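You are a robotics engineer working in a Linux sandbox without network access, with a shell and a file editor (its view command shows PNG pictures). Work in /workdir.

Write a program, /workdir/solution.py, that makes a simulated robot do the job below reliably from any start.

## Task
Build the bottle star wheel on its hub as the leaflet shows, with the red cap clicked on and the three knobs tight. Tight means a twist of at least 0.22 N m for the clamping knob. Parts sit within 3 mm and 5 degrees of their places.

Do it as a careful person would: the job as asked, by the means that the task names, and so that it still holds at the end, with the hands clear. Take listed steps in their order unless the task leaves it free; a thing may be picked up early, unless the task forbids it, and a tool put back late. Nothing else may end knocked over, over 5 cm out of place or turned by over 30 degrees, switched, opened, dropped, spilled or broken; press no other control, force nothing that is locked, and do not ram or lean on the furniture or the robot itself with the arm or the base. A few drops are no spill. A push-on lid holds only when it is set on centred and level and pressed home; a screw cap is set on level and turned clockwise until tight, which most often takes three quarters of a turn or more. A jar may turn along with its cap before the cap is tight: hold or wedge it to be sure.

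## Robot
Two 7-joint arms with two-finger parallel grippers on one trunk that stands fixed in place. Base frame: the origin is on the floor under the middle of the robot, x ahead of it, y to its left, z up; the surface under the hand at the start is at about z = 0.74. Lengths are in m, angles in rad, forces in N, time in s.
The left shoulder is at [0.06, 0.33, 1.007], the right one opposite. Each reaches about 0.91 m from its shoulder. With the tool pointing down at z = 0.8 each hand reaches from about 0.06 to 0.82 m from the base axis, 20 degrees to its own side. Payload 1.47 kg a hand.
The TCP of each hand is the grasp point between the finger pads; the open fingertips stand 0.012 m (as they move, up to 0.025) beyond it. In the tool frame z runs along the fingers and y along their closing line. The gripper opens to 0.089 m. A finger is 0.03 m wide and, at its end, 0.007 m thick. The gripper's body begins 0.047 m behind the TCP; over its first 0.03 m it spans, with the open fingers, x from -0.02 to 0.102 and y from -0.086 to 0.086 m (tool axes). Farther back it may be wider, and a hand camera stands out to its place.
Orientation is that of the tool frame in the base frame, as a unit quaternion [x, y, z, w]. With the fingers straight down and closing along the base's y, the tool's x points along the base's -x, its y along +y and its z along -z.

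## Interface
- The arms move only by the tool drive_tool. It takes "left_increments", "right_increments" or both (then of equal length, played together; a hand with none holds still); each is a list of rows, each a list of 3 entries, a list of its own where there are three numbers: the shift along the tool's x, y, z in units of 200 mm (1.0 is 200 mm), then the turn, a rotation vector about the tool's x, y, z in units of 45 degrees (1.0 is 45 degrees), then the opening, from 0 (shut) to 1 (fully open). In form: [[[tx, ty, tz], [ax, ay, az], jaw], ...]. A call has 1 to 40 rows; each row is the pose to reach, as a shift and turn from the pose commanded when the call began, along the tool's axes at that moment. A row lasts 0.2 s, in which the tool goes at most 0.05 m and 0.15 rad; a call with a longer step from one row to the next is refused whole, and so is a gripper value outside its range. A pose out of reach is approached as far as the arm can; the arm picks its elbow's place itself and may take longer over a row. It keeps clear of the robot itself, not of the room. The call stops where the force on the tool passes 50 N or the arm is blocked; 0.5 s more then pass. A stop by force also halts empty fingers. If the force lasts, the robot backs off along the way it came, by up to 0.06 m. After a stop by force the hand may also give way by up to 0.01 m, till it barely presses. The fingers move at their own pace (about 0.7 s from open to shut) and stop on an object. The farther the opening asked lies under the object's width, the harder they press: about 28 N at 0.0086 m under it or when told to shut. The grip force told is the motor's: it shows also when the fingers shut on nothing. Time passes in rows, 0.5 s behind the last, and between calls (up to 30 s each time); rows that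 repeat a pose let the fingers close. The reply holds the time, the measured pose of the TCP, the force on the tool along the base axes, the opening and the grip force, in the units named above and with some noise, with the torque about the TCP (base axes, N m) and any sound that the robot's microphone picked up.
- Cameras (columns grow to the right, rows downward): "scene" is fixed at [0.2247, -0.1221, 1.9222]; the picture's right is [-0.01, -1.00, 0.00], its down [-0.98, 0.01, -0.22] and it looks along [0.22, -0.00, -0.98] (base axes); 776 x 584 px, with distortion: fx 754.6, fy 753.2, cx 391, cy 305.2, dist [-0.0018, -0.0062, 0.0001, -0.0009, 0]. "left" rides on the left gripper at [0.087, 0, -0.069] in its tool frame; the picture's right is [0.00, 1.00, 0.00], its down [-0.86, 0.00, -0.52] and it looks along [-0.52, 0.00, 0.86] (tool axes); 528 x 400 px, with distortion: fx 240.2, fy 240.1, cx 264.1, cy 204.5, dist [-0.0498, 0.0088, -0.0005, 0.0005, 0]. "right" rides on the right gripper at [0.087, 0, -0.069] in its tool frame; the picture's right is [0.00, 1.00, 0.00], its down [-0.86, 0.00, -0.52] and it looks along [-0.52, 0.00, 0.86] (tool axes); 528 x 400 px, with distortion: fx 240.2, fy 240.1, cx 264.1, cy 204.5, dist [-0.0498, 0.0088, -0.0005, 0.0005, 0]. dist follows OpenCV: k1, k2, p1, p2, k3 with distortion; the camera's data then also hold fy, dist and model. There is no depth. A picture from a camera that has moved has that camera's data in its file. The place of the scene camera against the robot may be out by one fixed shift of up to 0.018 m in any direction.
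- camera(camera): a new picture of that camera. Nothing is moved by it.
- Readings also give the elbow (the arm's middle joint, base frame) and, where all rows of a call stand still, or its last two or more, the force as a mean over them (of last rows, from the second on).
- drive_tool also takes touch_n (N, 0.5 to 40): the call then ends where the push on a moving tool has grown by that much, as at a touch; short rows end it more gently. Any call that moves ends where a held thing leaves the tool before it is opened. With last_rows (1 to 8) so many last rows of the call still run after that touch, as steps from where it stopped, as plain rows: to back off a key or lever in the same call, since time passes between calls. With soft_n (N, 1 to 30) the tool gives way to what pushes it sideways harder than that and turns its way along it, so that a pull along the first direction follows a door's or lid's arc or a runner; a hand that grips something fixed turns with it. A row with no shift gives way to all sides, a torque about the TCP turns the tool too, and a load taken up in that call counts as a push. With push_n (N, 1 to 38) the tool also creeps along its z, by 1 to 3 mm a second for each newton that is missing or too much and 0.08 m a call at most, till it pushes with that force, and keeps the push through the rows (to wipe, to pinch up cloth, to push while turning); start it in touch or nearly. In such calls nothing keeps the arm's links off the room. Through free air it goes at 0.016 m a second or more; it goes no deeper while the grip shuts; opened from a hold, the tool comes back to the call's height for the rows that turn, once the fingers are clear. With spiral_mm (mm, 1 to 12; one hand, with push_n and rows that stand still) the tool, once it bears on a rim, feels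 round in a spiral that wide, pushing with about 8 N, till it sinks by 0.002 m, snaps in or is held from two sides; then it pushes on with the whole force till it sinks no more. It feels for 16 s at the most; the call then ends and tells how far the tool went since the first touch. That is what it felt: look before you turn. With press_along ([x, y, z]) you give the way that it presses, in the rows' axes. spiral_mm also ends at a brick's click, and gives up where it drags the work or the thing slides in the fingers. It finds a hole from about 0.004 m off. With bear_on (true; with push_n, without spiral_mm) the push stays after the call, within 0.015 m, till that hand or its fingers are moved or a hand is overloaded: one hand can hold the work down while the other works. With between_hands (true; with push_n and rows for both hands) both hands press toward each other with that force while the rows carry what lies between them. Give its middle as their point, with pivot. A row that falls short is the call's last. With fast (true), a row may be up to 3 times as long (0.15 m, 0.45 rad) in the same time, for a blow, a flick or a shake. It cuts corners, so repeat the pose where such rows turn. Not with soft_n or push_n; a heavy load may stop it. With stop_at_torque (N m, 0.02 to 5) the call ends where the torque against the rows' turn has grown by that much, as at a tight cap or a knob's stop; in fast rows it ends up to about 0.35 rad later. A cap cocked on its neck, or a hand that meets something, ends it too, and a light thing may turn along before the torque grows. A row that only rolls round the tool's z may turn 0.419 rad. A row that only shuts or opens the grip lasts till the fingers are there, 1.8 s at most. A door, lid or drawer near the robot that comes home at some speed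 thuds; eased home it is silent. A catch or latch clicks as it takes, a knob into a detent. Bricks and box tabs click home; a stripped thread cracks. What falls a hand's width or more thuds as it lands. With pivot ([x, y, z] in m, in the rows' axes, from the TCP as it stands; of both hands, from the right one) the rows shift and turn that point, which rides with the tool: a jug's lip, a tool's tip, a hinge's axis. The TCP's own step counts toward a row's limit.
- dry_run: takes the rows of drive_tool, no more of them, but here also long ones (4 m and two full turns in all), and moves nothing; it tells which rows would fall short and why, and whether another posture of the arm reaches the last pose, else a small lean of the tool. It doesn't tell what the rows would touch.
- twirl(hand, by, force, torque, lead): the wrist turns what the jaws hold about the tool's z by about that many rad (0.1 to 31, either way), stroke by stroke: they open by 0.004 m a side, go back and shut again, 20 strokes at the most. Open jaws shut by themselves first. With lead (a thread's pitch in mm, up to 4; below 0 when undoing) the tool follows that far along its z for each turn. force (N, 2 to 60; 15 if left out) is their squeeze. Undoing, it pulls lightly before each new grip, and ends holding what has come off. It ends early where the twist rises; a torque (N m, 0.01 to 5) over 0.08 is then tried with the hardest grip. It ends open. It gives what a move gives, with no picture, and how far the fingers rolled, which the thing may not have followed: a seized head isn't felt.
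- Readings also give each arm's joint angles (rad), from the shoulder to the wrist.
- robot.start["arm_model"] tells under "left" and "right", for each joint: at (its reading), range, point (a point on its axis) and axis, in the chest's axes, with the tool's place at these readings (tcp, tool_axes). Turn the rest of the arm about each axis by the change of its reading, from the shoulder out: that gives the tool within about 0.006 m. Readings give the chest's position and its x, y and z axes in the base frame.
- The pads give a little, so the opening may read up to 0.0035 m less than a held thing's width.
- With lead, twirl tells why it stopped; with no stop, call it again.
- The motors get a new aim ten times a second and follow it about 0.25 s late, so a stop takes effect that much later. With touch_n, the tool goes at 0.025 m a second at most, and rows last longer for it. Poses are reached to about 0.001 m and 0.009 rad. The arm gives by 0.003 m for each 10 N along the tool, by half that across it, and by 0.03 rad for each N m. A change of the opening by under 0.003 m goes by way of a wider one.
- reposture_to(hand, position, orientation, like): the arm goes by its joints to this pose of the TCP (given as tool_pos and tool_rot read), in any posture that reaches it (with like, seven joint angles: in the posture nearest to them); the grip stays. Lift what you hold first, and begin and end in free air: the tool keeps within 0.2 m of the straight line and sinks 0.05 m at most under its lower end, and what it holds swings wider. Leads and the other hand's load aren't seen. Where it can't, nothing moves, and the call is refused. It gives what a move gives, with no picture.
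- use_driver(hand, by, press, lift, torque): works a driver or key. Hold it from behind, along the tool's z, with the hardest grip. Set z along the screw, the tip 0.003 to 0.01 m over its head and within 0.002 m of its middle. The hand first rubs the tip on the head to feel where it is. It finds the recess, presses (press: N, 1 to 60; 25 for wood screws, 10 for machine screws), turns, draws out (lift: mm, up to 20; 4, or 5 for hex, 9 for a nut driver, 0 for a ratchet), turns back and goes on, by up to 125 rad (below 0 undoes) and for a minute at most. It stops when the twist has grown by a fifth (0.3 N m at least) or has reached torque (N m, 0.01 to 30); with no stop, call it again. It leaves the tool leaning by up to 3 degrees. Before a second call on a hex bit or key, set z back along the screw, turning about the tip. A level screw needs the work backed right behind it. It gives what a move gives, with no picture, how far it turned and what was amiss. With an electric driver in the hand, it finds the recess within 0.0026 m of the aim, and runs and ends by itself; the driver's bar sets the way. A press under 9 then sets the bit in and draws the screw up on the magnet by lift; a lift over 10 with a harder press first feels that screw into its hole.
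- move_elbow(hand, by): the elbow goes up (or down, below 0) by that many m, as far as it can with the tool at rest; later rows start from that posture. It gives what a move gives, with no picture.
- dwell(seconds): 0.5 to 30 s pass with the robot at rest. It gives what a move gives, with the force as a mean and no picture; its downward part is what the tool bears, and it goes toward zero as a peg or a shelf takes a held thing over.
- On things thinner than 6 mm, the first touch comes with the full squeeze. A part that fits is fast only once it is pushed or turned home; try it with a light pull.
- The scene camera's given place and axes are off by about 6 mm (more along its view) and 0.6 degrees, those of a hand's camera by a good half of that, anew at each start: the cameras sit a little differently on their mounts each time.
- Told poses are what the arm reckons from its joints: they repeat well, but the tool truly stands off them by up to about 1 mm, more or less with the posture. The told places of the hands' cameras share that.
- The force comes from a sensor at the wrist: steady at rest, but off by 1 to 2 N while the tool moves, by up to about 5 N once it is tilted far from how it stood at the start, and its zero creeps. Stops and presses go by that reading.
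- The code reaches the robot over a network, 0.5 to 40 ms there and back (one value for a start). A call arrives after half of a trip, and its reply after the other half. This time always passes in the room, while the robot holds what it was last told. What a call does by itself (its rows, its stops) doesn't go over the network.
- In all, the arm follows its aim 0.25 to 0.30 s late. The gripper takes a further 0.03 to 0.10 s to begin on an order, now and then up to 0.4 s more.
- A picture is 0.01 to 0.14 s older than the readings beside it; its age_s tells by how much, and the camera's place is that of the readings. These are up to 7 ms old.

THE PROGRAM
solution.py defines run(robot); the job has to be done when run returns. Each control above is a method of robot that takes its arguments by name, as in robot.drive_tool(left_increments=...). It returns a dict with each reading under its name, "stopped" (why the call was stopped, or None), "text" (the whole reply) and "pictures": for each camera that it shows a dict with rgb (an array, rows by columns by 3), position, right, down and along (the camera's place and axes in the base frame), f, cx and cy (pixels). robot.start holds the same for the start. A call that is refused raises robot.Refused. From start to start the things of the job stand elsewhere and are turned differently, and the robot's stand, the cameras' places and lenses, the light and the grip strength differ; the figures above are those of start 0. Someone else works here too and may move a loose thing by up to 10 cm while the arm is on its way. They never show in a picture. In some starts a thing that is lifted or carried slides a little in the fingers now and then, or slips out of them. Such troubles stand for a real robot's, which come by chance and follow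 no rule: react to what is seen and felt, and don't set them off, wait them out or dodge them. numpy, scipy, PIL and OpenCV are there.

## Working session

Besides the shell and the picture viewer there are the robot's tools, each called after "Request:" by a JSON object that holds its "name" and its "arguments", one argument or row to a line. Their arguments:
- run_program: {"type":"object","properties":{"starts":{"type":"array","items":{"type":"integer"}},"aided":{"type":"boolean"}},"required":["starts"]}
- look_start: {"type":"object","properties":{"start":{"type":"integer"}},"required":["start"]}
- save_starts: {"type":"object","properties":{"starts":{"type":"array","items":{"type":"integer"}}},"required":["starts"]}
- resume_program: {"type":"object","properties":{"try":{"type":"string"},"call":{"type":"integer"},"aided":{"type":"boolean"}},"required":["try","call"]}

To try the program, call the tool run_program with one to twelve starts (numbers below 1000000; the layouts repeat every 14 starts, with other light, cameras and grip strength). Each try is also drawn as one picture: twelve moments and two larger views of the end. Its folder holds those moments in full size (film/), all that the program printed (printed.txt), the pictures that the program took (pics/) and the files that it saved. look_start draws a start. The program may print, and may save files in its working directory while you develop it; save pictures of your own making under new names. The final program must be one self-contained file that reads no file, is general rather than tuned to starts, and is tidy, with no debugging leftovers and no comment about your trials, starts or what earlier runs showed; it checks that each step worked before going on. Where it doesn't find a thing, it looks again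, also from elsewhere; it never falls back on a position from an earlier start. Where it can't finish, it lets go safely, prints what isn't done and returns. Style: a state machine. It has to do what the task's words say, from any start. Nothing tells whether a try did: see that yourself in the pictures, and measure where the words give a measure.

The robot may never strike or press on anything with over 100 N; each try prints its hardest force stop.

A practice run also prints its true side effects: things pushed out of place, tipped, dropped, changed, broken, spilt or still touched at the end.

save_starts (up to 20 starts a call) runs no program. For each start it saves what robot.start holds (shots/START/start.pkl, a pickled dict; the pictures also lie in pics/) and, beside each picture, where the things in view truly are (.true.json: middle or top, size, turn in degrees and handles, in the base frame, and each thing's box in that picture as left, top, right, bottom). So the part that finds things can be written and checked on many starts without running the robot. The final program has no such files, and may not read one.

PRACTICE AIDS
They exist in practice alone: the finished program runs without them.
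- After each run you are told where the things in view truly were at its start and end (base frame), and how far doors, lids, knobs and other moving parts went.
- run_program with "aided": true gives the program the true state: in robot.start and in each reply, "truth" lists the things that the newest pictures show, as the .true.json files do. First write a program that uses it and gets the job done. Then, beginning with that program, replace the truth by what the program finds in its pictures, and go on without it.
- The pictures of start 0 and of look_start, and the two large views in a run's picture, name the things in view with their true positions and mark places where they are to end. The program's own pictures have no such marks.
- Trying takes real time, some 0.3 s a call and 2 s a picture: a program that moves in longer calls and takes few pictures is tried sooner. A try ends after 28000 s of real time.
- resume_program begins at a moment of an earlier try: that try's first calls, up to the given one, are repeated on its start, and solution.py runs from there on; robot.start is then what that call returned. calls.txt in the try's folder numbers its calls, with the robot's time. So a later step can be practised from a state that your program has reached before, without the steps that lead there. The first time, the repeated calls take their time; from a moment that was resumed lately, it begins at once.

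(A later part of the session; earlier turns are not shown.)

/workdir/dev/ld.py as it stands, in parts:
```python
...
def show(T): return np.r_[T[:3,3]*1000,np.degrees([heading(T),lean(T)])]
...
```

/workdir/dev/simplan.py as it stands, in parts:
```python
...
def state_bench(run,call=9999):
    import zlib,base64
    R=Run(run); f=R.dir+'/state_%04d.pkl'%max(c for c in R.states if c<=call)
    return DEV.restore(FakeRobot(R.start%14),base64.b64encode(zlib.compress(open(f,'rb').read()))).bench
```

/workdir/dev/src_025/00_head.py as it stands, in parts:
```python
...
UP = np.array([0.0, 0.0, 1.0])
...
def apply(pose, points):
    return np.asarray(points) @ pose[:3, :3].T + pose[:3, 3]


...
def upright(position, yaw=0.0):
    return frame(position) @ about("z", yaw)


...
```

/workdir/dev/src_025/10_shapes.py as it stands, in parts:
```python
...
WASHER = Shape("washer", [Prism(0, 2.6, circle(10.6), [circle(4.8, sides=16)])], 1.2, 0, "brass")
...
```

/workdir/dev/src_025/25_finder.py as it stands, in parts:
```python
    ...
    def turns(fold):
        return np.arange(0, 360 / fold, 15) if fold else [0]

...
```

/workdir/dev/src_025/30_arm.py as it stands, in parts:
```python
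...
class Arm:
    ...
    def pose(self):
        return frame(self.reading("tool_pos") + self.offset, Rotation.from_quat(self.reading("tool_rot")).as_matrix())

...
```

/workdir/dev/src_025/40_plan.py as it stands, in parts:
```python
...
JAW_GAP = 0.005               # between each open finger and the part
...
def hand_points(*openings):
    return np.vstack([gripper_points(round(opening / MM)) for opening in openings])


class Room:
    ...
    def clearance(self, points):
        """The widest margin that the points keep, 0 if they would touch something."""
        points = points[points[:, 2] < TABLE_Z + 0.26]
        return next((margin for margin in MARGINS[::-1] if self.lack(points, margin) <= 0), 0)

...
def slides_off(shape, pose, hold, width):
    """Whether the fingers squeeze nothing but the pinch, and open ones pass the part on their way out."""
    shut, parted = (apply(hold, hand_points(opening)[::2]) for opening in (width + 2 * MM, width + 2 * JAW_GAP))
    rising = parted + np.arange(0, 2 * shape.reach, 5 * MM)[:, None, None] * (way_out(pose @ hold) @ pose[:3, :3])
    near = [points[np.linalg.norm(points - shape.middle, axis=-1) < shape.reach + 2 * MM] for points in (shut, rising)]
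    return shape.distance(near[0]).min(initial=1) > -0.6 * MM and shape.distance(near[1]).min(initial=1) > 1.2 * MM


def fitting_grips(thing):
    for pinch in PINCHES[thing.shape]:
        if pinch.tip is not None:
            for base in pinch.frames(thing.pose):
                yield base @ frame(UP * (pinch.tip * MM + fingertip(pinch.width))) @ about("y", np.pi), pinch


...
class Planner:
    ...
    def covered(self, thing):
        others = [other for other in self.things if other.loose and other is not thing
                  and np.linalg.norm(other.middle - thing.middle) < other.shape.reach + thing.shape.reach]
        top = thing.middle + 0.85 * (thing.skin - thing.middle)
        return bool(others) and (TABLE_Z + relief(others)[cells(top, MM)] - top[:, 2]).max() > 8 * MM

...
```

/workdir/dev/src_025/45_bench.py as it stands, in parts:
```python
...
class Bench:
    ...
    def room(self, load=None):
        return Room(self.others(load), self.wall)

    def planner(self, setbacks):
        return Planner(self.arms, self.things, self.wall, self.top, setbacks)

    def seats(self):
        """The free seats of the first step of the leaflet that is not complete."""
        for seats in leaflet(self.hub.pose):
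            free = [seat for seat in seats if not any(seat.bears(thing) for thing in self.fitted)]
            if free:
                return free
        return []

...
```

Request:
{"name": "run_program", "arguments": {
  "starts": [16,17,19,20,21,22,24],
  "aided": true
}}

```text
start 16: the program ran to its end; ended at 2222 s after 1287 calls; force stops 0; side effects: none; picture: runs/026_start16/film.png
truly, at the start (base frame, m): star plate middle [0.575, 0.22, 0.764], turned -82.0 degrees; star plate middle [0.577, -0.253, 0.762], turned 175.0 degrees; pocket pad middle [0.519, 0.428, 0.775], turned -29.0 degrees; pocket pad middle [0.394, 0.126, 0.775], turned -5.0 degrees; pocket pad middle [0.521, 0.042, 0.775], turned 18.0 degrees; pocket pad middle [0.465, 0.286, 0.751], turned 52.0 degrees; pocket pad middle [0.421, 0.457, 0.775], turned 107.0 degrees; pocket pad middle [0.415, 0.082, 0.775], turned -113.0 degrees; spacer middle [0.385, 0.203, 0.755], turned 87.0 degrees; brass washer middle [0.33, 0.033, 0.759], turned -90.0 degrees; spacer middle [0.295, 0.156, 0.755], turned -125.0 degrees; brass washer middle [0.33, -0.02, 0.759], turned -90.0 degrees; spacer middle [0.415, -0.265, 0.755], turned 146.0 degrees; brass washer middle [0.33, -0.073, 0.759], turned -90.0 degrees; clamp disc middle [0.517, -0.57, 0.75], turned -28.0 degrees; clamping knob middle [0.406, -0.05, 0.76], turned -68.0 degrees
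truly, at the end (base frame, m): star plate middle [0.53, -0.049, 0.823], turned -90.0 degrees; star plate middle [0.53, -0.05, 0.781], turned 150.0 degrees; pocket pad middle [0.469, -0.014, 0.81], turned 151.0 degrees; pocket pad middle [0.53, 0.021, 0.81], turned 91.0 degrees; pocket pad middle [0.463, 0.135, 0.751], turned -96.0 degrees; pocket pad middle [0.47, -0.085, 0.81], turned -149.0 degrees; pocket pad middle [0.529, -0.119, 0.81], turned -92.0 degrees; pocket pad middle [0.591, -0.015, 0.81], turned 30.0 degrees; brass washer middle [0.33, 0.033, 0.759], turned -90.0 degrees; brass washer middle [0.33, -0.02, 0.759], turned -90.0 degrees; brass washer middle [0.33, -0.073, 0.759], turned -90.0 degrees; clamp disc middle [0.517, -0.57, 0.75], turned -28.0 degrees; clamping knob middle [0.428, -0.216, 0.76], turned -67.0 degrees; clamping knob middle [0.41, -0.142, 0.76], turned 88.0 degrees; clamping knob middle [0.303, -0.424, 0.76], turned -104.0 degrees; shaft cap middle [0.404, -0.347, 0.748], turned 118.0 degrees
Setback: the left arm did not arrive: the held thing left the tool.
Setback: the star plate was held up or lost on its way.
Setback: the right arm did not arrive: the held thing left the tool.
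Setback: there is no way to fit a pad.
Setback: the right arm did not arrive: stopped in row 15 (right hand): the held thing left the tool; the commanded pose is now the measured one.
Setback: there is no way to fit a pad.
Setback: there is no way to fit a pad.
Setback: the pad is not where it was.
Setback: the pad is not where it was.
Not fitted: 1 x clamp disc, 1 x red cap, 1 x pad, 3 x washer, 3 x knob
fitted 10 real 1849 cpu 334

start 17: the program ran to its end; ended at 1681 s after 1112 calls; force stops 0; side effects: none; picture: runs/026_start17/film.png
truly, at the start (base frame, m): star plate middle [0.575, 0.12, 0.764], turned -82.0 degrees; star plate middle [0.503, -0.609, 0.75], turned 90.0 degrees; pocket pad middle [0.297, 0.277, 0.775], turned 116.0 degrees; pocket pad middle [0.378, 0.434, 0.775], turned -157.0 degrees; pocket pad middle [0.426, -0.071, 0.775], turned -72.0 degrees; pocket pad middle [0.598, 0.384, 0.775], turned -171.0 degrees; pocket pad middle [0.586, 0.281, 0.775], turned 94.0 degrees; pocket pad middle [0.435, -0.028, 0.775], turned 99.0 degrees; spacer middle [0.587, 0.325, 0.755], turned 10.0 degrees; brass washer middle [0.33, -0.067, 0.759], turned -90.0 degrees; spacer middle [0.484, -0.216, 0.765], turned 177.0 degrees; brass washer middle [0.33, -0.12, 0.759], turned -90.0 degrees; spacer middle [0.487, -0.037, 0.755], turned -102.0 degrees; brass washer middle [0.33, -0.173, 0.759], turned -90.0 degrees; clamp disc middle [0.402, -0.568, 0.75], turned -102.0 degrees; clamping knob middle [0.387, -0.377, 0.76], turned -103.0 degrees
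truly, at the end (base frame, m): brass washer middle [0.4, -0.13, 0.741], turned -86.0 degrees; clamping knob middle [0.387, -0.377, 0.76], turned -103.0 degrees
Setback: the left arm did not arrive: the held thing left the tool.
Setback: the star plate was held up or lost on its way.
Setback: the right arm did not arrive: stopped in row 12 (right hand): the held thing left the tool; the commanded pose is now the measured one.
Setback: the right arm did not arrive: the held thing left the tool.
Setback: the right arm did not arrive: stopped in row 9 (right hand): the held thing left the tool; the commanded pose is now the measured one.
Setback: the right arm did not arrive: the held thing left the tool.
Setback: the right arm did not arrive: the held thing left the tool.
Setback: the washer is not where it was.
Setback: there is no way to fit a washer.
Setback: there is no way to fit a washer.
Setback: there is no way to fit a washer.
Setback: there is no way to fit a washer.
Setback: there is no way to fit a washer.
Not fitted: 1 x washer, 3 x knob
fitted 15 real 1570 cpu 250

start 19: the program ran to its end; ended at 1966 s after 1131 calls; force stops 0; side effects: none; picture: runs/026_start19/film.png
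truly, at the start (base frame, m): star plate middle [0.625, 0.27, 0.764], turned -82.0 degrees; star plate middle [0.659, -0.353, 0.759], turned -92.0 degrees; pocket pad middle [0.438, 0.549, 0.775], turned -11.0 degrees; pocket pad middle [0.43, 0.245, 0.775], turned 135.0 degrees; pocket pad middle [0.447, -0.016, 0.775], turned -165.0 degrees; pocket pad middle [0.435, 0.192, 0.775], turned 8.0 degrees; pocket pad middle [0.576, 0.47, 0.775], turned -144.0 degrees; pocket pad middle [0.579, 0.417, 0.775], turned 58.0 degrees; spacer middle [0.437, 0.095, 0.755], turned -74.0 degrees; brass washer middle [0.38, 0.083, 0.759], turned -90.0 degrees; spacer middle [0.501, 0.431, 0.755], turned 166.0 degrees; brass washer middle [0.38, 0.03, 0.759], turned -90.0 degrees; spacer middle [0.483, 0.098, 0.755], turned 118.0 degrees; brass washer middle [0.38, -0.023, 0.759], turned -90.0 degrees; clamp disc middle [0.417, -0.393, 0.75], turned -18.0 degrees; clamping knob middle [0.335, -0.061, 0.76], turned -13.0 degrees
truly, at the end (base frame, m): star plate middle [0.58, 0.0, 0.823], turned -90.0 degrees; clamping knob middle [0.719, -0.117, 0.756], turned 140.0 degrees; screw cap box middle [0.405, -0.995, 0.758], turned -3.0 degrees; cork box middle [0.385, -1.11, 0.759], turned -86.0 degrees
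Setback: the left arm did not arrive: the held thing left the tool.
Setback: the right arm did not arrive: the held thing left the tool.
Setback: the star plate was held up or lost on its way.
Setback: the right arm did not arrive: the held thing left the tool.
Setback: the right arm did not arrive: the held thing left the tool.
Setback: the washer was held up or lost on its way.
Setback: there is no way to fit a washer.
Setback: there is no way to fit a washer.
Not fitted: 1 x washer, 3 x knob
fitted 15 real 1675 cpu 320

start 20: the program ran to its end; ended at 1083 s after 657 calls; force stops 0; side effects: none; picture: runs/026_start20/film.png
truly, at the start (base frame, m): star plate middle [0.582, -0.01, 0.759], turned 163.0 degrees; star plate middle [0.556, -0.514, 0.761], turned -38.0 degrees; pocket pad middle [0.496, 0.156, 0.775], turned -7.0 degrees; pocket pad middle [0.587, 0.227, 0.775], turned -35.0 degrees; pocket pad middle [0.331, 0.186, 0.775], turned 143.0 degrees; pocket pad middle [0.584, 0.285, 0.775], turned -102.0 degrees; pocket pad middle [0.582, 0.163, 0.775], turned 169.0 degrees; pocket pad middle [0.471, 0.301, 0.775], turned -178.0 degrees; spacer middle [0.412, 0.201, 0.759], turned -116.0 degrees; brass washer middle [0.38, -0.117, 0.759], turned -90.0 degrees; spacer middle [0.434, -0.297, 0.749], turned 90.0 degrees; brass washer middle [0.38, -0.17, 0.759], turned -90.0 degrees; spacer middle [0.461, -0.288, 0.755], turned 18.0 degrees; brass washer middle [0.38, -0.223, 0.759], turned -90.0 degrees; clamp disc middle [0.435, -0.61, 0.75], turned -85.0 degrees; clamping knob middle [0.336, -0.345, 0.76], turned -102.0 degrees
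truly, at the end (base frame, m): star plate middle [0.58, -0.2, 0.781], turned 150.0 degrees; star plate middle [0.556, -0.514, 0.761], turned -38.0 degrees; pocket pad middle [0.537, 0.053, 0.751], turned 142.0 degrees; pocket pad middle [0.587, 0.227, 0.775], turned -35.0 degrees; pocket pad middle [0.331, 0.186, 0.775], turned 143.0 degrees; pocket pad middle [0.584, 0.285, 0.775], turned -102.0 degrees; pocket pad middle [0.582, 0.163, 0.775], turned 169.0 degrees; pocket pad middle [0.471, 0.301, 0.775], turned -178.0 degrees; spacer middle [0.446, 0.167, 0.763], turned 167.0 degrees; brass washer middle [0.38, -0.117, 0.759], turned -90.0 degrees; spacer middle [0.559, -0.163, 0.802], turned -176.0 degrees; brass washer middle [0.38, -0.17, 0.759], turned -90.0 degrees; spacer middle [0.622, -0.2, 0.802], turned 8.0 degrees; brass washer middle [0.38, -0.223, 0.759], turned -90.0 degrees; clamp disc middle [0.435, -0.61, 0.75], turned -85.0 degrees; clamping knob middle [0.336, -0.345, 0.76], turned -102.0 degrees
Setback: the knob was held up or lost on its way.
Setback: the right arm did not arrive: the held thing left the tool.
Setback: the right arm did not arrive: the held thing left the tool.
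Setback: there is no way to fit a spacer.
Setback: there is no way to fit a spacer.
Setback: there is no way to fit a spacer.
Setback: there is no way to fit a spacer.
Setback: there is no way to fit a spacer.
Not fitted: 1 x star plate, 1 x clamp disc, 1 x red cap, 6 x pad, 1 x spacer, 3 x washer, 3 x knob
fitted 3 real 945 cpu 170

start 21: the program ran to its end; ended at 1888 s after 1168 calls; force stops 0; side effects: none; picture: runs/026_start21/film.png
truly, at the start (base frame, m): star plate middle [0.575, 0.22, 0.764], turned -82.0 degrees; star plate middle [0.565, -0.415, 0.759], turned 67.0 degrees; pocket pad middle [0.537, 0.389, 0.775], turned -28.0 degrees; pocket pad middle [0.392, 0.13, 0.775], turned 118.0 degrees; pocket pad middle [0.285, 0.015, 0.775], turned 42.0 degrees; pocket pad middle [0.394, 0.186, 0.775], turned 146.0 degrees; pocket pad middle [0.375, 0.201, 0.755], turned -180.0 degrees; pocket pad middle [0.367, 0.455, 0.775], turned 115.0 degrees; spacer middle [0.287, 0.246, 0.755], turned -170.0 degrees; brass washer middle [0.33, 0.033, 0.759], turned -90.0 degrees; spacer middle [0.437, -0.029, 0.755], turned -56.0 degrees; brass washer middle [0.33, -0.02, 0.759], turned -90.0 degrees; spacer middle [0.471, 0.071, 0.755], turned 128.0 degrees; brass washer middle [0.33, -0.073, 0.759], turned -90.0 degrees; clamp disc middle [0.453, -0.408, 0.75], turned -68.0 degrees; clamping knob middle [0.667, -0.092, 0.756], turned -107.0 degrees
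truly, at the end (base frame, m): star plate middle [0.53, -0.05, 0.781], turned -90.0 degrees; star plate middle [0.53, -0.05, 0.823], turned 90.0 degrees; pocket pad middle [0.53, 0.02, 0.81], turned 90.0 degrees; pocket pad middle [0.469, -0.085, 0.81], turned -149.0 degrees; pocket pad middle [0.591, -0.015, 0.81], turned 30.0 degrees; pocket pad middle [0.53, -0.12, 0.81], turned -90.0 degrees; pocket pad middle [0.591, -0.084, 0.81], turned -30.0 degrees; pocket pad middle [0.469, -0.014, 0.81], turned 150.0 degrees; brass washer middle [0.509, -0.014, 0.836], turned -78.0 degrees; brass washer middle [0.572, -0.05, 0.836], turned -94.0 degrees; brass washer middle [0.363, -0.083, 0.746], turned 162.0 degrees; clamp disc middle [0.53, -0.05, 0.839], turned -90.0 degrees; clamping knob middle [0.427, -0.194, 0.76], turned -74.0 degrees; clamping knob middle [0.394, -0.282, 0.76], turned -88.0 degrees; shaft cap middle [0.53, -0.05, 0.858], turned -74.0 degrees; screw cap box middle [0.355, -1.045, 0.758], turned -3.0 degrees
Setback: the knob is not where it was.
Setback: the knob is not where it was.
Setback: the right arm did not arrive: the held thing left the tool.
Setback: the fingers met something on the way down to the pad.
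Setback: the right arm did not arrive: the held thing left the tool.
Setback: the right arm did not arrive: the held thing left the tool.
Setback: the right arm did not arrive: the held thing left the tool.
Setback: there is no way to fit a washer.
Setback: there is no way to fit a washer.
Setback: there is no way to fit a washer.
Setback: there is no way to fit a washer.
Setback: there is no way to fit a washer.
Setback: there is no way to fit a washer.
Not fitted: 1 x washer, 3 x knob
fitted 15 real 1610 cpu 231

start 22: the program ran to its end; ended at 3590 s after 1873 calls; force stops 0; side effects: none; picture: runs/026_start22/film.png
truly, at the start (base frame, m): star plate middle [0.625, 0.22, 0.764], turned -82.0 degrees; star plate middle [0.518, -0.33, 0.759], turned 3.0 degrees; pocket pad middle [0.454, 0.038, 0.775], turned 32.0 degrees; pocket pad middle [0.456, 0.482, 0.775], turned -112.0 degrees; pocket pad middle [0.512, 0.466, 0.775], turned -147.0 degrees; pocket pad middle [0.673, 0.42, 0.775], turned 118.0 degrees; pocket pad middle [0.344, 0.231, 0.775], turned -113.0 degrees; pocket pad middle [0.355, 0.497, 0.775], turned -173.0 degrees; spacer middle [0.444, -0.029, 0.755], turned 88.0 degrees; brass washer middle [0.38, 0.033, 0.759], turned -90.0 degrees; spacer middle [0.33, 0.311, 0.755], turned 9.0 degrees; brass washer middle [0.38, -0.02, 0.759], turned -90.0 degrees; spacer middle [0.558, 0.062, 0.755], turned 154.0 degrees; brass washer middle [0.38, -0.073, 0.759], turned -90.0 degrees; clamp disc middle [0.535, -0.451, 0.75], turned -73.0 degrees; clamping knob middle [0.619, 0.04, 0.76], turned -140.0 degrees
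truly, at the end (base frame, m): star plate middle [0.58, -0.049, 0.823], turned -90.0 degrees; star plate middle [0.58, -0.049, 0.781], turned -30.0 degrees; pocket pad middle [0.64, -0.014, 0.81], turned 30.0 degrees; pocket pad middle [0.58, -0.119, 0.81], turned -89.0 degrees; pocket pad middle [0.52, -0.084, 0.81], turned -150.0 degrees; pocket pad middle [0.52, -0.014, 0.81], turned 149.0 degrees; pocket pad middle [0.58, 0.021, 0.81], turned 90.0 degrees; pocket pad middle [0.641, -0.084, 0.81], turned -30.0 degrees; brass washer middle [0.38, 0.033, 0.759], turned -90.0 degrees; brass washer middle [0.38, -0.02, 0.759], turned -90.0 degrees; spacer middle [0.559, -0.013, 0.802], turned 155.0 degrees; brass washer middle [0.38, -0.073, 0.759], turned -90.0 degrees; clamp disc middle [0.58, -0.05, 0.839], turned -90.0 degrees; clamping knob middle [0.66, -0.212, 0.76], turned -157.0 degrees; clamping knob middle [0.333, -0.178, 0.76], turned -54.0 degrees; clamping knob middle [0.47, -0.128, 0.76], turned -122.0 degrees
Setback: the left arm did not arrive: the held thing left the tool.
Setback: the knob is not where it was.
Setback: the right arm did not arrive: the held thing left the tool.
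Setback: the right arm did not arrive: the held thing left the tool.
Setback: the red cap did not click on.
Setback: the red cap does not go onto its seat.
Setback: the red cap does not go onto its seat.
Setback: the red cap does not go onto its seat.
Setback: the red cap does not go onto its seat.
Setback: the red cap does not go onto its seat.
Setback: the red cap did not click on.
Setback: the red cap does not go onto its seat.
Setback: the red cap does not go onto its seat.
Setback: the red cap does not go onto its seat.
Setback: the red cap does not go onto its seat.
Setback: the red cap does not go onto its seat.
Setback: the red cap does not go onto its seat.
Setback: the red cap does not go onto its seat.
Setback: the red cap does not go onto its seat.
Setback: the red cap does not go onto its seat.
Setback: the red cap does not go onto its seat.
Setback: the red cap does not go onto its seat.
Setback: the red cap does not go onto its seat.
Setback: the red cap does not go onto its seat.
Setback: the red cap does not go onto its seat.
Setback: the red cap does not go onto its seat.
Setback: the red cap does not go onto its seat.
Not fitted: 1 x red cap, 3 x washer, 3 x knob
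fitted 12 real 3169 cpu 227

start 24: the program ran to its end; ended at 2381 s after 1294 calls; force stops 0; side effects: none; picture: runs/026_start24/film.png
truly, at the start (base frame, m): star plate middle [0.581, 0.309, 0.76], turned 107.0 degrees; star plate middle [0.565, -0.403, 0.76], turned -16.0 degrees; pocket pad middle [0.395, 0.32, 0.779], turned -91.0 degrees; pocket pad middle [0.46, 0.484, 0.775], turned -134.0 degrees; pocket pad middle [0.54, 0.136, 0.775], turned 79.0 degrees; pocket pad middle [0.358, 0.487, 0.775], turned 178.0 degrees; pocket pad middle [0.406, 0.136, 0.775], turned 167.0 degrees; pocket pad middle [0.284, 0.488, 0.775], turned 3.0 degrees; spacer middle [0.48, 0.127, 0.755], turned 87.0 degrees; brass washer middle [0.33, 0.033, 0.759], turned -90.0 degrees; spacer middle [0.54, 0.06, 0.755], turned -4.0 degrees; brass washer middle [0.33, -0.02, 0.759], turned -90.0 degrees; spacer middle [0.523, -0.181, 0.755], turned 108.0 degrees; brass washer middle [0.33, -0.073, 0.759], turned -90.0 degrees; clamp disc middle [0.44, -0.387, 0.75], turned -97.0 degrees; clamping knob middle [0.43, 0.13, 0.756], turned -168.0 degrees
truly, at the end (base frame, m): star plate middle [0.53, -0.049, 0.823], turned 30.0 degrees; star plate middle [0.53, -0.05, 0.781], turned -30.0 degrees; pocket pad middle [0.469, -0.014, 0.81], turned 151.0 degrees; pocket pad middle [0.469, -0.084, 0.81], turned -150.0 degrees; pocket pad middle [0.591, -0.015, 0.81], turned 30.0 degrees; pocket pad middle [0.53, -0.12, 0.81], turned -90.0 degrees; pocket pad middle [0.53, 0.021, 0.81], turned 90.0 degrees; pocket pad middle [0.591, -0.085, 0.81], turned -30.0 degrees; brass washer middle [0.572, -0.049, 0.836], turned -59.0 degrees; brass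 washer middle [0.509, -0.086, 0.836], turned -145.0 degrees; brass washer middle [0.538, -0.052, 0.868], turned -87.0 degrees; clamp disc middle [0.53, -0.05, 0.839], turned -90.0 degrees; clamping knob middle [0.572, -0.05, 0.858], turned -91.0 degrees; clamping knob middle [0.673, -0.319, 0.753], turned -73.0 degrees; clamping knob middle [0.438, -0.236, 0.76], turned 10.0 degrees; shaft cap middle [0.53, -0.05, 0.858], turned 160.0 degrees
Setback: the left arm did not arrive: the held thing left the tool.
Setback: the right arm did not arrive: the held thing left the tool.
Setback: the pad was held up or lost on its way.
Setback: the right arm did not arrive: the held thing left the tool.
Setback: the right arm did not arrive: the held thing left the tool.
Setback: the washer does not show in the fingers.
Setback: there is no way to fit a washer.
Not fitted: 2 x knob
fitted 17 real 1976 cpu 319
```

```bash
cd /workdir; sh() { awk -v a=$2 -v b=$3 '$1>=a && $1<=b' runs/026_start$1/log.txt | grep -v -E 'KNOWN|==|large|reposture|TEXT|recheck' | grep -E "$4" | sed 's/Tq \[[^]]*\]//' | cut -c1-${5:-170}; }; for s in 16 17 19 20 21 22 24; do echo "--- $s"; grep DROP runs/026_start$s/log.txt | cut -d'F' -f1 | tr '\n' ';'; echo; done; echo; sh 17 $(grep 'DROP washer' runs/026_start17/log.txt | head -1 | cut -d' ' -f1) 9999 'washer|seen|grip|hold'
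```

```text
--- 16
128 227 DROP pad in set_down [467.96 130.81 897.17] ;170 299 DROP star plate in tip_plate [ 569.44 -343.01 973.91] ;304 533 DROP spacer in align [ 414.54 -264.91 838.41] ;
--- 17
123 208 DROP spacer in set_down [ 479.49 -223.49 881.43] ;214 347 DROP pad in set_down [409.81 15.59 828.97] ;256 426 DROP star plate in tip_plate [634.11 44.59 937.57] ;678 1099 DROP clamp disc in align [ 401.81 -568.51 829.67] ;738 1186 DROP red cap in align [ 443.81 -309.21 879.37] ;780 1252 DROP washer in align [ 399.31 -167.41 890.97] ;
--- 19
130 225 DROP pad in set_down [441.38 -17.39 918.65] ;154 281 DROP knob in set_down [707.82 68.59 888.76] ;254 471 DROP star plate in tip_plate [660.58 357.71 955.15] ;681 1178 DROP red cap in align [ 460.92 -137.41 880.46] ;724 1243 DROP washer in align [381.22 -23.51 870.26] ;846 1461 DROP washer in lift [379.92 30.49 810.56] ;
--- 20
126 230 DROP knob in lift [ 462.56 -210. 819.69] ;213 382 DROP spacer in align [447.94 133.8 887.76] ;319 543 DROP pad in set_down [525.14 54.2 917.56] ;
--- 21
371 658 DROP pad in align [405.6 122.83 924. ] ;621 1074 DROP clamp disc in align [ 452.8 -407.47 829.8 ] ;664 1138 DROP red cap in align [529.6 -49.27 907.6 ] ;699 1185 DROP washer in align [364.2 -68.97 874.9 ] ;
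--- 22
123 210 DROP knob in set_down [619.79 39.91 892.88] ;549 916 DROP clamp disc in align [ 535.11 -451.31 830.1 ] ;596 984 DROP red cap in align [ 459.71 -240.01 873.8 ] ;
--- 24
160 280 DROP red cap in set_down [ 408.18 -172.05 874.41] ;187 329 DROP knob in set_down [ 521.22 -180.35 899.86] ;455 797 DROP pad in lift [541.58 142.65 852.21] ;598 1012 DROP clamp disc in align [ 439.82 -387.05 879.36] ;662 1100 DROP washer in align [536.12 -51.75 913.26] ;

780 1252 DROP washer in align [ 399.31 -167.41 890.97] F [0.6 0.3 0.3]  op 22.1 27.8 None
793 1270 small washer [329.7 -67.1 755.3 0.2 0. ] 0.561
793 1270 PLAN right washer [ 329.9 -120.3 757.9 3.9 0. ] -> [ 571.5 -150.2 839.5 -30. 0. ] seat w 21.6 droop 0 tool [ 329.9 -120.3 780.4 45. 180. ] tilt 0.000494
797 1278   seen [ -0.37 -0.71 0.06 -19.3 11.33 16.36] 0.598 [0.61]
800 1283   gripped [ 329.61 -120.41 780.27] F [0.2 0.8 0.4]  op 22.1 27.9 None
802 1285   hold [ 0.29 -0.02 0.31 -2.11 11.17 0.56] [0.64 0.55 0.3 0.57 0.44 0.34 0.2 ]
804 1288   hold [-0.02 0.01 -0.02 -0.1 -0.83 0.05] [0.69 0.6 0.24 0.6 0.46 0.31 0.2 ]
808 1292   hold [-0.15 -0.28 -0.27 -0.23 2.65 -0.46] [0.58 0.38 0.38 0.51 0.28 0.26 0.31]
812 1295   CHECK washer [-0.08 0.36 0.14 1.35 12.85 0.91] 0.688
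812 1295 PLAN right washer [329.7 -67.4 758.7 -0. 0. ] -> [ 508.5 -113.8 839.5 -0. 0. ] seat w 21.6 droop 0 tool [329.7 -67.4 786.6 120. 180. ] tilt 0.00059
816 1302   seen [ 0.34 -0.51 -1.02 -13.13 -8.92 -92.31] 0.687 [0.64]
820 1309   gripped [330.01 -67.51 780.07] F [0.5 0.1 0.6]  op 20.5 27.8 None
822 1310   hold [ 0.09 -0.04 0.23 -3.01 -18.52 1. ] [0.8]
824 1313   hold [-0.06 -0.09 -0.03 -0.21 -5.47 -0.1 ] [0.62 0.31 0.3 0.32 0.5 0.49 0.16]
831 1320   hold [-0.02 0.05 0.02 -0.65 -7.5 0.34] [0.5 0.44 0.41 0.43 0.1 0.16 0.19]
835 1323   CHECK washer [ 0.12 -0.11 0.89 -4.17 -7.05 26.45] 0.715
835 1323 PLAN right washer [329.7 -67.1 755.3 0.2 0. ] -> [ 508.5 -186.5 839.5 -30. 0. ] seat w 21.6 droop 0 tool [329.7 -67.1 777.8 90. 180. ] tilt -0.000137
839 1328   seen [ 1.13 -4.28 -1.02 5.98 -0.02 -23.08] 0.106 [0.11]
839 1328 TROUBLE the washer is not where it was 
850 1348 small washer [ 399.7 -130.3 740.4 -2.2 0. ] 0.759
850 1348 TROUBLE there is no way to fit a washer 
918 1432 small washer [ 400.3 -130.5 739.7 -7.2 0. ] 0.8
918 1432 TROUBLE there is no way to fit a washer 
981 1508 small washer [ 399.8 -130.1 739.1 -2.9 0. ] 0.792
981 1508 TROUBLE there is no way to fit a washer 
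1044 1583 small washer [ 399.9 -130.3 740. -8.7 0. ] 0.786
1044 1583 TROUBLE there is no way to fit a washer 
1111 1668 small washer [ 400.3 -130.6 740. -14.7 0. ] 0.819
1111 1668 TROUBLE there is no way to fit a washer 
```

```bash
cd /workdir; cat > /tmp/t.py <<'EOF'
_n=__name__; __name__='x'; exec(open('/workdir/dev/simplan.py').read())
for run in ('026_start17','026_start21','026_start19'):
    b=state_bench(run); P=b.planner(0); print(run,[(t.shape.name,show(t.pose).round(1),round(t.merit,2)) for t in b.things if t.loose])
    t=[t for t in b.things if t.loose and t.shape is WASHER][0]; room=P.room(t)
    print('covered',P.covered(t),[(p.tip,room.clearance(apply(t.pose@h,hand_points(p.width,p.width+2*JAW_GAP))),int(slides_off(WASHER,t.pose,h,p.width))) for h,p in fitting_grips(t)][::4])
    for seat in b.seats():
        print([[room.clearance(apply(seat.pose@upright(UP*seat.drop,turn)@h,hand_points(p.width,p.width+2*JAW_GAP))) for turn in seat.turns()[::2]] for h,p in list(fitting_grips(t))[::24]])
EOF
python3 /tmp/t.py; sh() { awk -v a=$2 -v b=$3 '$1>=a && $1<=b' runs/026_start$1/log.txt | grep -v -E 'KNOWN|==|large|reposture|TEXT|recheck' | grep -E "$4" | sed 's/Tq \[[^]]*\]//' | cut -c1-${5:-170}; }; sh 19 724 9999 'washer|seen|grip|hold' | cut -c1-140; sh 24 662 9999 'washer|seen|grip|hold|inser|short' | cut -c1-150
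```

```text
026_start17 [('washer', array([ 400.3, -130.6,  740. ,  -14.7,    0. ]), np.float64(0.82)), ('knob', array([ 638.9, -320.5,  739.5,   46.1,    0. ]), np.float64(0.51)), ('knob', array([ 498.4, -339.6,  739.6,   31.6,    0. ]), np.float64(0.51)), ('knob', array([ 387.8, -377. ,  739.8,   16.9,    0. ]), np.float64(0.5))]
covered False [(-2.5, 0, 1), (-2.5, 0, 1), (-2.5, 0, 1), (-2.5, 0, 1), (-2.5, 0, 1), (-2.5, 0, 1), (3, 0, 1), (3, 0, 1), (3, 0, 1), (3, 0, 1), (3, 0, 1), (3, 0, 1)]
[[0, 0, 0, 0, 3, 3, 0, 0, 0, 0, 3, 3], [0, 0, 0, 0, 5, 3, 0, 0, 0, 0, 5, 3]]
026_start21 [('knob', array([ 426.7, -194.6,  740.2,  -14.2,    0. ]), np.float64(0.69)), ('knob', array([ 393.9, -282.4,  740.1,   32.4,    0. ]), np.float64(0.68)), ('washer', array([362.2, -82.8, 744.3,  -5.8,  22.9]), np.float64(0.75)), ('knob', array([ 683.3, -138.9,  756.2,  -16.2,   90. ]), np.float64(0.51))]
covered False [(-2.5, 0, 1), (-2.5, 0, 1), (-2.5, 0, 1), (-2.5, 0, 1), (-2.5, 0, 1), (-2.5, 0, 1), (3, 0, 1), (3, 0, 1), (3, 0, 1), (3, 0, 1), (3, 0, 1), (3, 0, 1)]
[[0, 3, 5, 0, 0, 0, 0, 3, 5, 0, 0, 0], [0, 3, 5, 0, 0, 0, 0, 3, 5, 0, 0, 0]]
026_start19 [('knob', array([ 540.2, -135.1,  740.2,    1.4,    0. ]), np.float64(0.57)), ('knob', array([335.2, -61.3, 740.2,  46.4,   0. ]), np.float64(0.55)), ('knob', array([ 705.5, -133.6,  754.4,  140.3,   90. ]), np.float64(0.51)), ('washer', array([ 366.7, -280.2,  748.9,   -0.9,   47.6]), np.float64(0.48))]
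covered False [(-2.5, 0, 1), (-2.5, 0, 1), (-2.5, 0, 1), (-2.5, 0, 1), (-2.5, 0, 1), (-2.5, 0, 1), (3, 0, 1), (3, 0, 1), (3, 0, 1), (3, 0, 1), (3, 0, 1), (3, 0, 1)]
[[0, 0, 0, 0, 1, 5, 0, 0, 0, 0, 1, 5], [0, 0, 0, 0, 2, 5, 0, 0, 0, 0, 2, 5]]
724 1243 DROP washer in align [381.22 -23.51 870.26] F [ 0. 0. -0.3]  op 21.5 21.9 None
801 1339 small washer [380. 29.4 758.7 6.6 0. ] 0.769
801 1339 small washer [380. 82.6 758.7 7.9 0. ] 0.773
807 1373 examine spot [ 0.67 -0.3 ] ['washer']
813 1387 examine spot [0.88 0.22] ['washer']
813 1387 examine spot [0.54 0.03] ['washer']
821 1403 examine spot [ 0.7 -0.14] ['washer']
824 1416 examine spot [ 0.54 -0.09] ['washer']
831 1428 examine spot [ 0.56 -0.04] ['washer']
837 1442 small washer [531.4 95.9 738.6 -3. 0. ] 0.302
837 1442 PLAN right washer [380. 29.4 758.7 6.6 0. ] -> [621.9 -0.4 839.5 -30.1 0. ] seat w 21.6 droop 0 tool [380. 29.4 781.1 45. 180. ] ti
842 1455   seen [-0.5 0.28 -0.34 -5.26 20.98 32.14] 0.622 [0.65]
845 1460   gripped [379.72 29.29 781.16] F [ 0.4 0.1 -0.1]  op 22.0 22.0 None
846 1461 DROP washer in lift [379.92 30.49 810.56] F [ 0.2 -0.2 -0.2]  op 22.0 21.8 None
848 1463 TROUBLE the washer was held up or lost on its way 
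858 1481 small washer [379.4 28.7 759.2 -2.4 0. ] 0.832
858 1481 PLAN right washer [379.9 82.8 758.8 9.3 0. ] -> [621.9 -0.4 839.5 59.9 0. ] seat w 21.6 droop 0 tool [379.9 82.8 781.3 -45. 180. ] 
862 1492   seen [ -0.2 -0.47 0.42 -4.89 8.64 -38.19] 0.483 [0.54]
865 1496   gripped [380.42 81.79 781.96] F [ 0.3 0.1 -0.2]  op 22.0 22.2 None
867 1498   hold [ 0.31 0.18 0.38 0.1 -20.65 -0.49] [0.75]
869 1501   hold [ 0.02 0.03 0.01 -0.68 2.76 0.06] [0.77]
876 1508   hold [-0.01 -0.04 0.03 -0.81 -2.87 -0.16] [0.61 0.33 0.28 0.43 0.17 0.36 0.23]
880 1512   CHECK washer [ -0.03 0.67 0.04 -3.03 -28.31 -60.51] 0.689
880 1512 PLAN right washer [379.4 28.7 759.2 -2.4 0. ] -> [558.9 36. 839.5 -0.1 0. ] seat w 21.6 droop 0 tool [379.4 28.7 781.7 120. 180. ] 
884 1520   seen [ 0.11 0.05 -0.37 -10.76 -6.41 -49.53] 0.682 [0.68]
887 1524   gripped [379.72 28.39 780.66] F [0.2 0.3 0.4]  op 21.5 21.9 None
889 1526   hold [ 0.11 0.15 0.16 -0.42 -6.75 -0. ] [0.76]
892 1530   hold [-0.01 -0.02 -0.03 -1.04 2.22 0.5 ] [0.77]
899 1536   hold [-0.02 0. -0.01 -1.12 -1.16 0.22] [0.58 0.47 0.47 0.49 0.11 0.12 0.14]
903 1540   CHECK washer [ 0.05 -0.11 0.66 -10.75 -10.05 -39.31] 0.71
903 1540 TROUBLE there is no way to fit a washer 
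973 1643 examine spot [0.41 0.36] ['washer']
984 1671 examine spot [ 0.35 -0.11] ['washer']
993 1691 examine spot [0.77 0.03] ['washer']
1000 1709 examine spot [0.53 0.1 ] ['washer']
1006 1722 examine spot [ 0.83 -0.64] ['washer']
1012 1735 examine spot [ 0.75 -0.21] ['washer']
1094 1869 examine spot [ 0.77 -0.21] ['washer']
1099 1882 examine spot [ 0.78 -0.22] ['washer']
1104 1894 examine spot [ 0.77 -0.19] ['washer']
1110 1915 examine spot [ 0.31 -0.06] ['washer']
1119 1936 examine spot [ 0.31 -0.16] ['washer']
1128 1955 small washer [ 366.7 -280.2 748.9 -0.9 47.6] 0.479
1128 1955 TROUBLE there is no way to fit a washer 
662 1100 DROP washer in align [536.12 -51.75 913.26] F [0.1 0. 0.5]  op 22.1 27.9 None
743 1203 small washer [330.1 -19.8 758.6 -2.1 0. ] 0.744
743 1203 small washer [330.1 33.3 758.9 -2.5 0. ] 0.687
743 1203 small washer [774.9 98.6 743.5 -9.8 15.5] 0.378
767 1276 examine washer [774.9 98.6 743.5 -9.8 15.5] 0.378
776 1328 examine spot [0.8 0.04] ['washer']
780 1334 examine spot [0.77 0.1 ] ['washer']
784 1345 examine spot [0.76 0.01] ['washer']
786 1354 examine spot [0.76 0.04] ['washer']
790 1366 examine spot [0.77 0.03] ['washer']
792 1375 examine spot [0.79 0.03] ['washer']
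796 1380 PLAN left washer [330.1 -19.8 758.6 -2.1 0. ] -> [572. -49.5 839.5 0. 0. ] seat w 21.6 droop 0 tool [ 330.1 -19.8 781. -180. 180. ] tilt 0.00
802 1394   seen [ 0.38 0.15 -0.66 5. 1.46 1.58] 0.533 [0.59]
805 1399   gripped [329.88 -19.55 780.21] F [-0.5 0.6 -0.1]  op 22.1 27.7 None
807 1401   hold [ 0.25 0.13 0.15 1.46 22.88 1.02] [0.74]
809 1404   hold [ 0.03 -0.13 0.07 0.24 0.07 -0.48] [0.38 0.36 0.33 0.28 0.15 0.15 0.13]
814 1410   inserted [571.28 -50.05 861.91] F [-0.4 0.9 -0.4]  op 22.1 28.1 None
814 1410   short [ 0.11 -0. -0.53 1.5 5.24 1.76]
815 1410   hold [-0.14 0.1 -0.23 -0.32 -2.54 -0.02] [0.29 0.26 0.2 0.21 0.26 0.22 0.24]
815 1410 TROUBLE the washer does not show in the fingers 
818 1415   hold [ 0. 0.16 -0.06 0.66 4.83 0.21] [0.68 0.58 0.57 0.57 0.42 0.43 0.17]
824 1421 PLAN left washer [330.1 33.3 758.9 -2.5 0. ] -> [572. -49.5 839.5 30. 0. ] seat w 21.6 droop 0 tool [330.1 33.3 781.3 -45. 180. ] tilt 0.0008
828 1430   seen [-0.62 0.11 -1.01 6.65 8.97 19.56] 0.647 [0.67]
831 1435   gripped [330.18 33.05 780.31] F [-0.4 0.7 -0.4]  op 22.1 28.0 None
833 1436   hold [ 0.39 0.2 0.4 -0.48 -9.57 0.29] [0.76]
835 1440   hold [ 0.04 0.05 0. -0.59 7.01 -0.11] [0.69 0.58 0.5 0.58 0.47 0.48 0.19]
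841 1447   inserted [572.08 -49.65 862.71] F [-0.5 0.7 -0.3]  op 22.1 28.0 None
841 1447   short [-0.05 0.25 0.22 -1.71 -2.71 -1.76]
842 1447   hold [-0.01 -0.04 -0. -1.05 -1.66 -0.08] [0.62 0.53 0.52 0.53 0.17 0.24 0.17]
846 1450   CHECK washer [ 0.13 0.49 0.1 10.1 15.48 -32.71] 0.706
846 1450 PLAN left washer [330.8 -19.7 757.9 -0.4 0.5] -> [509. -13.2 839.5 0. 0. ] seat w 21.6 droop 0 tool [330.9 -19.8 780.4 -60. 179.5] tilt -0.45
850 1456   seen [-0.75 0.64 0.08 23.7 0.6 -6.89] 0.471 [0.55]
853 1461   gripped [330.18 -19.35 780.81] F [-0.2 0.8 -0.3]  op 20.5 28.0 None
855 1462   hold [ 0.26 0.1 0.32 -2.25 -16.11 0.1 ] [0.55 0.45 0.45 0.45 0.27 0.18 0.28]
857 1466   hold [ 0.12 0.04 0.19 -0.45 3.04 -0.05] [0.59 0.52 0.51 0.42 0.2 0.2 0.2 ]
860 1469   inserted [508.68 -12.45 862.81] F [-0.4 0.7 -0.1]  op 20.5 27.9 None
860 1469   short [ 0.14 0.18 -0.35 -1.9 0.72 -0.47]
861 1469   hold [-0.13 -0. -0.19 -0.44 -2.52 0.1 ] [0.55 0.45 0.44 0.45 0.1 0.1 0.32]
865 1473   CHECK washer [-0.22 -0.06 0.52 10.13 9.98 -7.34] 0.692
950 1616 small washer [ 545.8 -287.2 759.5 5.5 31.2] 0.321
950 1616 TROUBLE there is no way to fit a washer 
1040 1766 examine spot [ 0.55 -0.29] ['washer']
1047 1784 examine spot [ 0.51 -0.09] ['washer']
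1053 1796 examine spot [ 0.67 -0.69] ['washer']
1060 1817 examine spot [ 0.49 -0.15] ['washer']
1066 1830 examine spot [0.75 0.1 ] ['washer']
1067 1838 examine spot [ 0.74 -0.04] ['washer']
1160 2003 examine spot [ 0.75 -0.08] ['washer']
1166 2022 examine spot [ 0.75 -0.1 ] ['washer']
1170 2031 examine spot [ 0.75 -0.12] ['washer']
1175 2043 examine spot [ 0.48 -0.14] ['washer']
1182 2055 small washer [504.7 -15.7 840.9 -3.1 0. ] 0.414
1182 2055 PLAN right washer [504.7 -15.7 840.9 -3.1 0. ] -> [509. -85.9 839.5 -90. 0. ] seat w 21.6 droop 0 tool [504.7 -15.7 868.9 150. 180. ] tilt -
1188 2070   seen [ 3.63 2.82 -4.84 -3.74 -3.78 39.27] 0.721 [0.7]
1188 2070 PLAN right washer [508.4 -12.9 836.1 -0.9 0.3] -> [509. -85.9 839.5 -60. 0. ] seat w 21.6 droop 0 tool [508.3 -12.8 864.1 105. 179.7] tilt -
1193 2075   seen [ 0.66 -0.24 -0.84 -1.63 0.6 21.32] 0.738 [0.73]
1197 2082   gripped [509.12 -12.55 860.66] F [-0.2 0.6 1.9]  op 21.8 27.3 None
1199 2083   hold [ 0.17 -0.02 0.32 -1.18 -18.97 0.05] [0.73]
1202 2088   hold [ 0.05 0.02 0.15 0.06 -2.75 0.08] [0.57 0.4 0.4 0.44 0.29 0.42 0.18]
1208 2094   inserted [508.32 -85.95 865.86] F [0.4 0.8 0.4]  op 21.8 27.9 None
1208 2094   short [-0.16 0.59 0.24 -1.99 2.38 9.02]
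1209 2094   hold [-0.04 0. -0.02 0.12 -1.77 -0.07] [0.56 0.43 0.43 0.44 0.13 0.32 0.23]
1213 2098   CHECK washer [ -0.25 0.33 -0.16 16.65 -10.09 63.49] 0.632
1217 2106   seen [ 0.3 -0.41 0.28 -14.22 -29.63 -13.96] 0.502 [0.53]
1220 2111   gripped [425.72 145.95 772.26] F [-0.4 -0.1 0.1]  op 16.0 28.0 None
1222 2112   hold [ 0.23 -0.07 0.09 5.98 1.66 3.66] [0.64 0.57 0.57 0.41 0.5 0.35 0.37]
1224 2121   hold [ 0.02 -0.02 -0.04 1.23 -3.04 -0.85] [0.61 0.53 0.52 0.31 0.46 0.41 0.3 ]
1241 2148   seen [ -0.18 -0.92 -2.03 19.92 46.13 -10.45] 0.419 [0.47]
1244 2153   gripped [430.42 128.05 770.46] F [-0.3 0. -1.8]  op 33.6 27.7 None
1246 2154   hold [ -6.93 -0.49 5.97 3.33 -139.8 15.74] [0.37 0.36 0.41 0.35 0.46 0.52 0.5 ]
1249 2165   hold [ 0.48 0.46 -0.11 -0.5 16.14 -2.18] [0.65 0.62 0.62 0.43 0.17 0.32 0.16]
1259 2179   seen [ 2.2 0.5 -0.79 5.68 -3.91 -2.5 ] 0.559 [0.55]
1262 2184   gripped [447.12 112.85 795.16] F [0.3 1. 1. ]  op 31.7 28.1 None
1264 2186   hold [ -0.44 -0.2 -0.1 6.33 -10.76 -3.37] [0.7 0.6 0.6 0.45 0.23 0.33 0.42]
1266 2189   hold [ 0.16 -0.25 -0.04 4.29 4.57 4.01] [0.78]
1268 2192   inserted [571.72 -50.05 900.56] F [0. 0.4 0.9]  op 31.7 27.6 stopped in row 5 (right hand): the force on the tool changed by as much as wa
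1268 2192   short [-0.77 0.11 7.83 5.44 0.82 -0.52]
```

```bash
cd /workdir; cat > dev/sh.sh <<'EOF'
#!/bin/bash
# sh.sh RUN from to pattern [width]
awk -v a=$2 -v b=$3 '$1>=a && $1<=b' /workdir/runs/$1/log.txt | grep -v -E 'KNOWN|==|large|reposture|TEXT' | grep -E "${4:-.}" | sed 's/Tq \[[^]]*\]//; s/droop 0 //' | cut -c1-${5:-150}
EOF
chmod +x dev/sh.sh; dev/sh.sh 026_start16 128 165 'pad|TROU' ; echo; dev/sh.sh 026_start16 520 9999 'pad|TROU|seen|hold|carry|NOT' | grep -v -E 'CHECK|seat w 7.5|hold|recheck' | tail -32; echo; dev/sh.sh 026_start20 213 430 'spacer|TROU|PLAN' | grep -v recheck
```

```text
128 227 DROP pad in set_down [467.96 130.81 897.17] F [-0.1 -0.4 -0.3]  op 26.0 27.8 None
130 230 TROUBLE the left arm did not arrive: the held thing left the tool 
142 247 recheck pad [393.3 126.4 739.8 -4.9 0. ] [-0.36 0.38 0.33] 0.717 0.751
142 247 recheck pad [ 414.2 82.2 739.6 -112.5 0. ] [-0.2 0.14 0.57] 0.736 0.722
142 247 small pad [504.7 142.9 751.5 82.7 90. ] 0.498

1031 1778 PLAN left pad [ 426.7 140.6 751.1 -100.8 90. ] -> [ 427.6 136.5 752.7 -100.8 90. ] table w 20.3 tool [457.9 143.9 774.4 -10.8 159.4] tilt 0.
1035 1790   seen [ 0.02 -0.24 -0.2 2.39 -5.54 4.41] 0.735 [0.69]
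1053 1820 small pad [ 427.8 140.3 750.9 -101. 90. ] 0.808
1053 1820 PLAN left pad [ 427.8 140.3 750.9 -101. 90. ] -> [ 427.6 136.7 752.7 -101. 90. ] table w 20.3 tool [459. 143.6 774.2 -11. 159.4] tilt 0.0078
1057 1832   seen [ 0.19 -0.11 0.27 3.47 -4.23 3.72] 0.755 [0.7]
1075 1862 small pad [ 428.2 141.9 750.8 -101.4 90. ] 0.806
1075 1862 PLAN left pad [ 428.2 141.9 750.8 -101.4 90. ] -> [ 427.7 136.9 752.7 -101.4 90. ] table w 20.3 tool [459.4 145. 774.1 -11.4 159.4] tilt 0.0
1079 1875   seen [ 0.14 -0.25 0.17 0.87 -4.11 3.21] 0.748 [0.71]
1097 1904 small pad [ 427.9 139.8 751.2 -101.4 90. ] 0.804
1097 1904 PLAN left pad [ 427.9 139.8 751.2 -101.4 90. ] -> [ 427.7 136.9 752.7 -101.4 90. ] table w 20.3 tool [459.1 142.8 774.5 -11.4 159.4] tilt 0.
1101 1917   seen [ 0.4 -0.04 0.15 0.45 -4.32 3.2 ] 0.761 [0.71]
1119 1946 small pad [ 427.2 140.5 750.9 -101.5 90. ] 0.799
1119 1946 TROUBLE there is no way to fit a pad 
1183 2019 small pad [ 427.5 140.6 751.1 -101.5 90. ] 0.741
1183 2019 examine pad [ 427.5 140.6 751.1 -101.5 90. ] 0.741
1191 2049 small pad [ 427.8 139.7 750.3 -101.5 90. ] 0.69
1191 2049 PLAN right pad [ 427.8 139.7 750.3 -101.5 90. ] -> [ 427.7 137. 752.7 -101.5 90. ] table w 20.3 tool [461. 142.1 773.6 168.5 159.9] tilt 0.0
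1196 2062   seen [-0.27 0.14 1.32 -6.69 11.78 0.19] 0.685 [0.67]
1216 2090 small pad [ 429. 146.5 753.4 -102.2 90. ] 0.458
1216 2090 PLAN right pad [ 429. 146.5 753.4 -102.2 90. ] -> [ 462. 130. 740. -101.4 0. ] table w 20.3 tool [473.4 136.8 772.1 -11.4 150. ] tilt -30
1221 2102   seen [ -3.68 -1.46 -3.55 -198.91 58.13 -14.02] 0.313 [0.31]
1221 2102 TROUBLE the pad is not where it was 
1230 2118 small pad [ 427.6 141.9 750.9 -102.3 90. ] 0.719
1230 2118 PLAN right pad [ 427.6 141.9 750.9 -102.3 90. ] -> [427.3 134.2 752.7 -96.9 90. ] table w 20.3 tool [463.1 144.1 775.8 173.1 154.8] tilt -14
1235 2129   seen [-0.04 -0.1 -0.14 -3.11 10.79 0.05] 0.645 [0.7]
1253 2157 small pad [429.4 139.2 749.7 -96. 90. ] 0.724
1253 2157 PLAN right pad [429.4 139.2 749.7 -96. 90. ] -> [427.2 133.6 752.7 -96. 90. ] table w 20.3 tool [460.1 144.8 773.1 -6. 160.3] tilt -0.00715
1258 2168   seen [ 0.05 -0.03 1.05 -16.02 2.34 -2.59] 0.695 [0.7]
1276 2196 small pad [426.4 137.6 753.4 -96.3 90. ] 0.423
1276 2196 PLAN right pad [426.4 137.6 753.4 -96.3 90. ] -> [462. 130. 740. -91. 0.] table w 20.3 tool [458.9 130.9 774.4 -1. 148.7] tilt -29.6
1281 2210   seen [ 1.01 -0.78 -0.89 -148.08 -12.84 -28.13] 0.29 [0.3]
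1281 2210 TROUBLE the pad is not where it was 

213 382 DROP spacer in align [447.94 133.8 887.76] F [ 0.3 -0.6 0. ]  op 19.7 26.0 None
215 384 TROUBLE the right arm did not arrive: the held thing left the tool 
226 400 small spacer [441.1 155.5 759.2 -7.4 101.4] 0.431
226 400 PLAN right spacer [ 461. -288. 739.8 1.7 0. ] -> [ 570. -374. 740. 1.7 0. ] table w 20 tool [ 469. -288. 774.8 -0. 180. ] tilt 0.0144
243 425 PLAN right spacer [ 570.8 -373.7 740.1 1.2 0.2] -> [ 622.5 -199.4 787.5 0. 0. ] seat w 20 tool [ 570.7 -373.6 783.1 30. 179.8] tilt 0.0354
265 453   CHECK spacer [ 0.05 -0.08 1.01 -6.14 5.82 -125.77] 0.633
265 453 PLAN left spacer [ 449.6 -295.9 749.9 -88.6 90. ] -> [ 534. -32. 740. -108.9 0. ] table w 20 tool [ 421. -296.6 771.4 -178.6 150. ] tilt -30
286 488 PLAN right spacer [ 535.2 -32.1 740. -134.6 0.2] -> [ 559.5 -163.1 787.5 -120. 0. ] seat w 20 tool [535.2 -32.2 783. 135. 179.8] tilt 0.134
309 526   CHECK spacer [ 0.03 0.38 0.29 -4.13 -0.24 -38.16] 0.599
309 526 PLAN right pad [495.9 156.6 739.3 -7.2 0. ] -> [534. -14. 740. -7.2 0. ] table w 25.4 tool [501.9 155.8 814.1 -7.2 180. ] tilt 0.0299
321 546 TROUBLE the right arm did not arrive: the held thing left the tool 
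331 562 TROUBLE there is no way to fit a spacer 
397 640 small spacer [440.2 155.3 752.3 -10.8 90. ] 0.518
405 676 examine spacer [440.2 155.3 752.3 -10.8 90. ] 0.518
412 691 small spacer [440.4 155.1 752.3 -9.7 90. ] 0.448
412 691 TROUBLE there is no way to fit a spacer 
```

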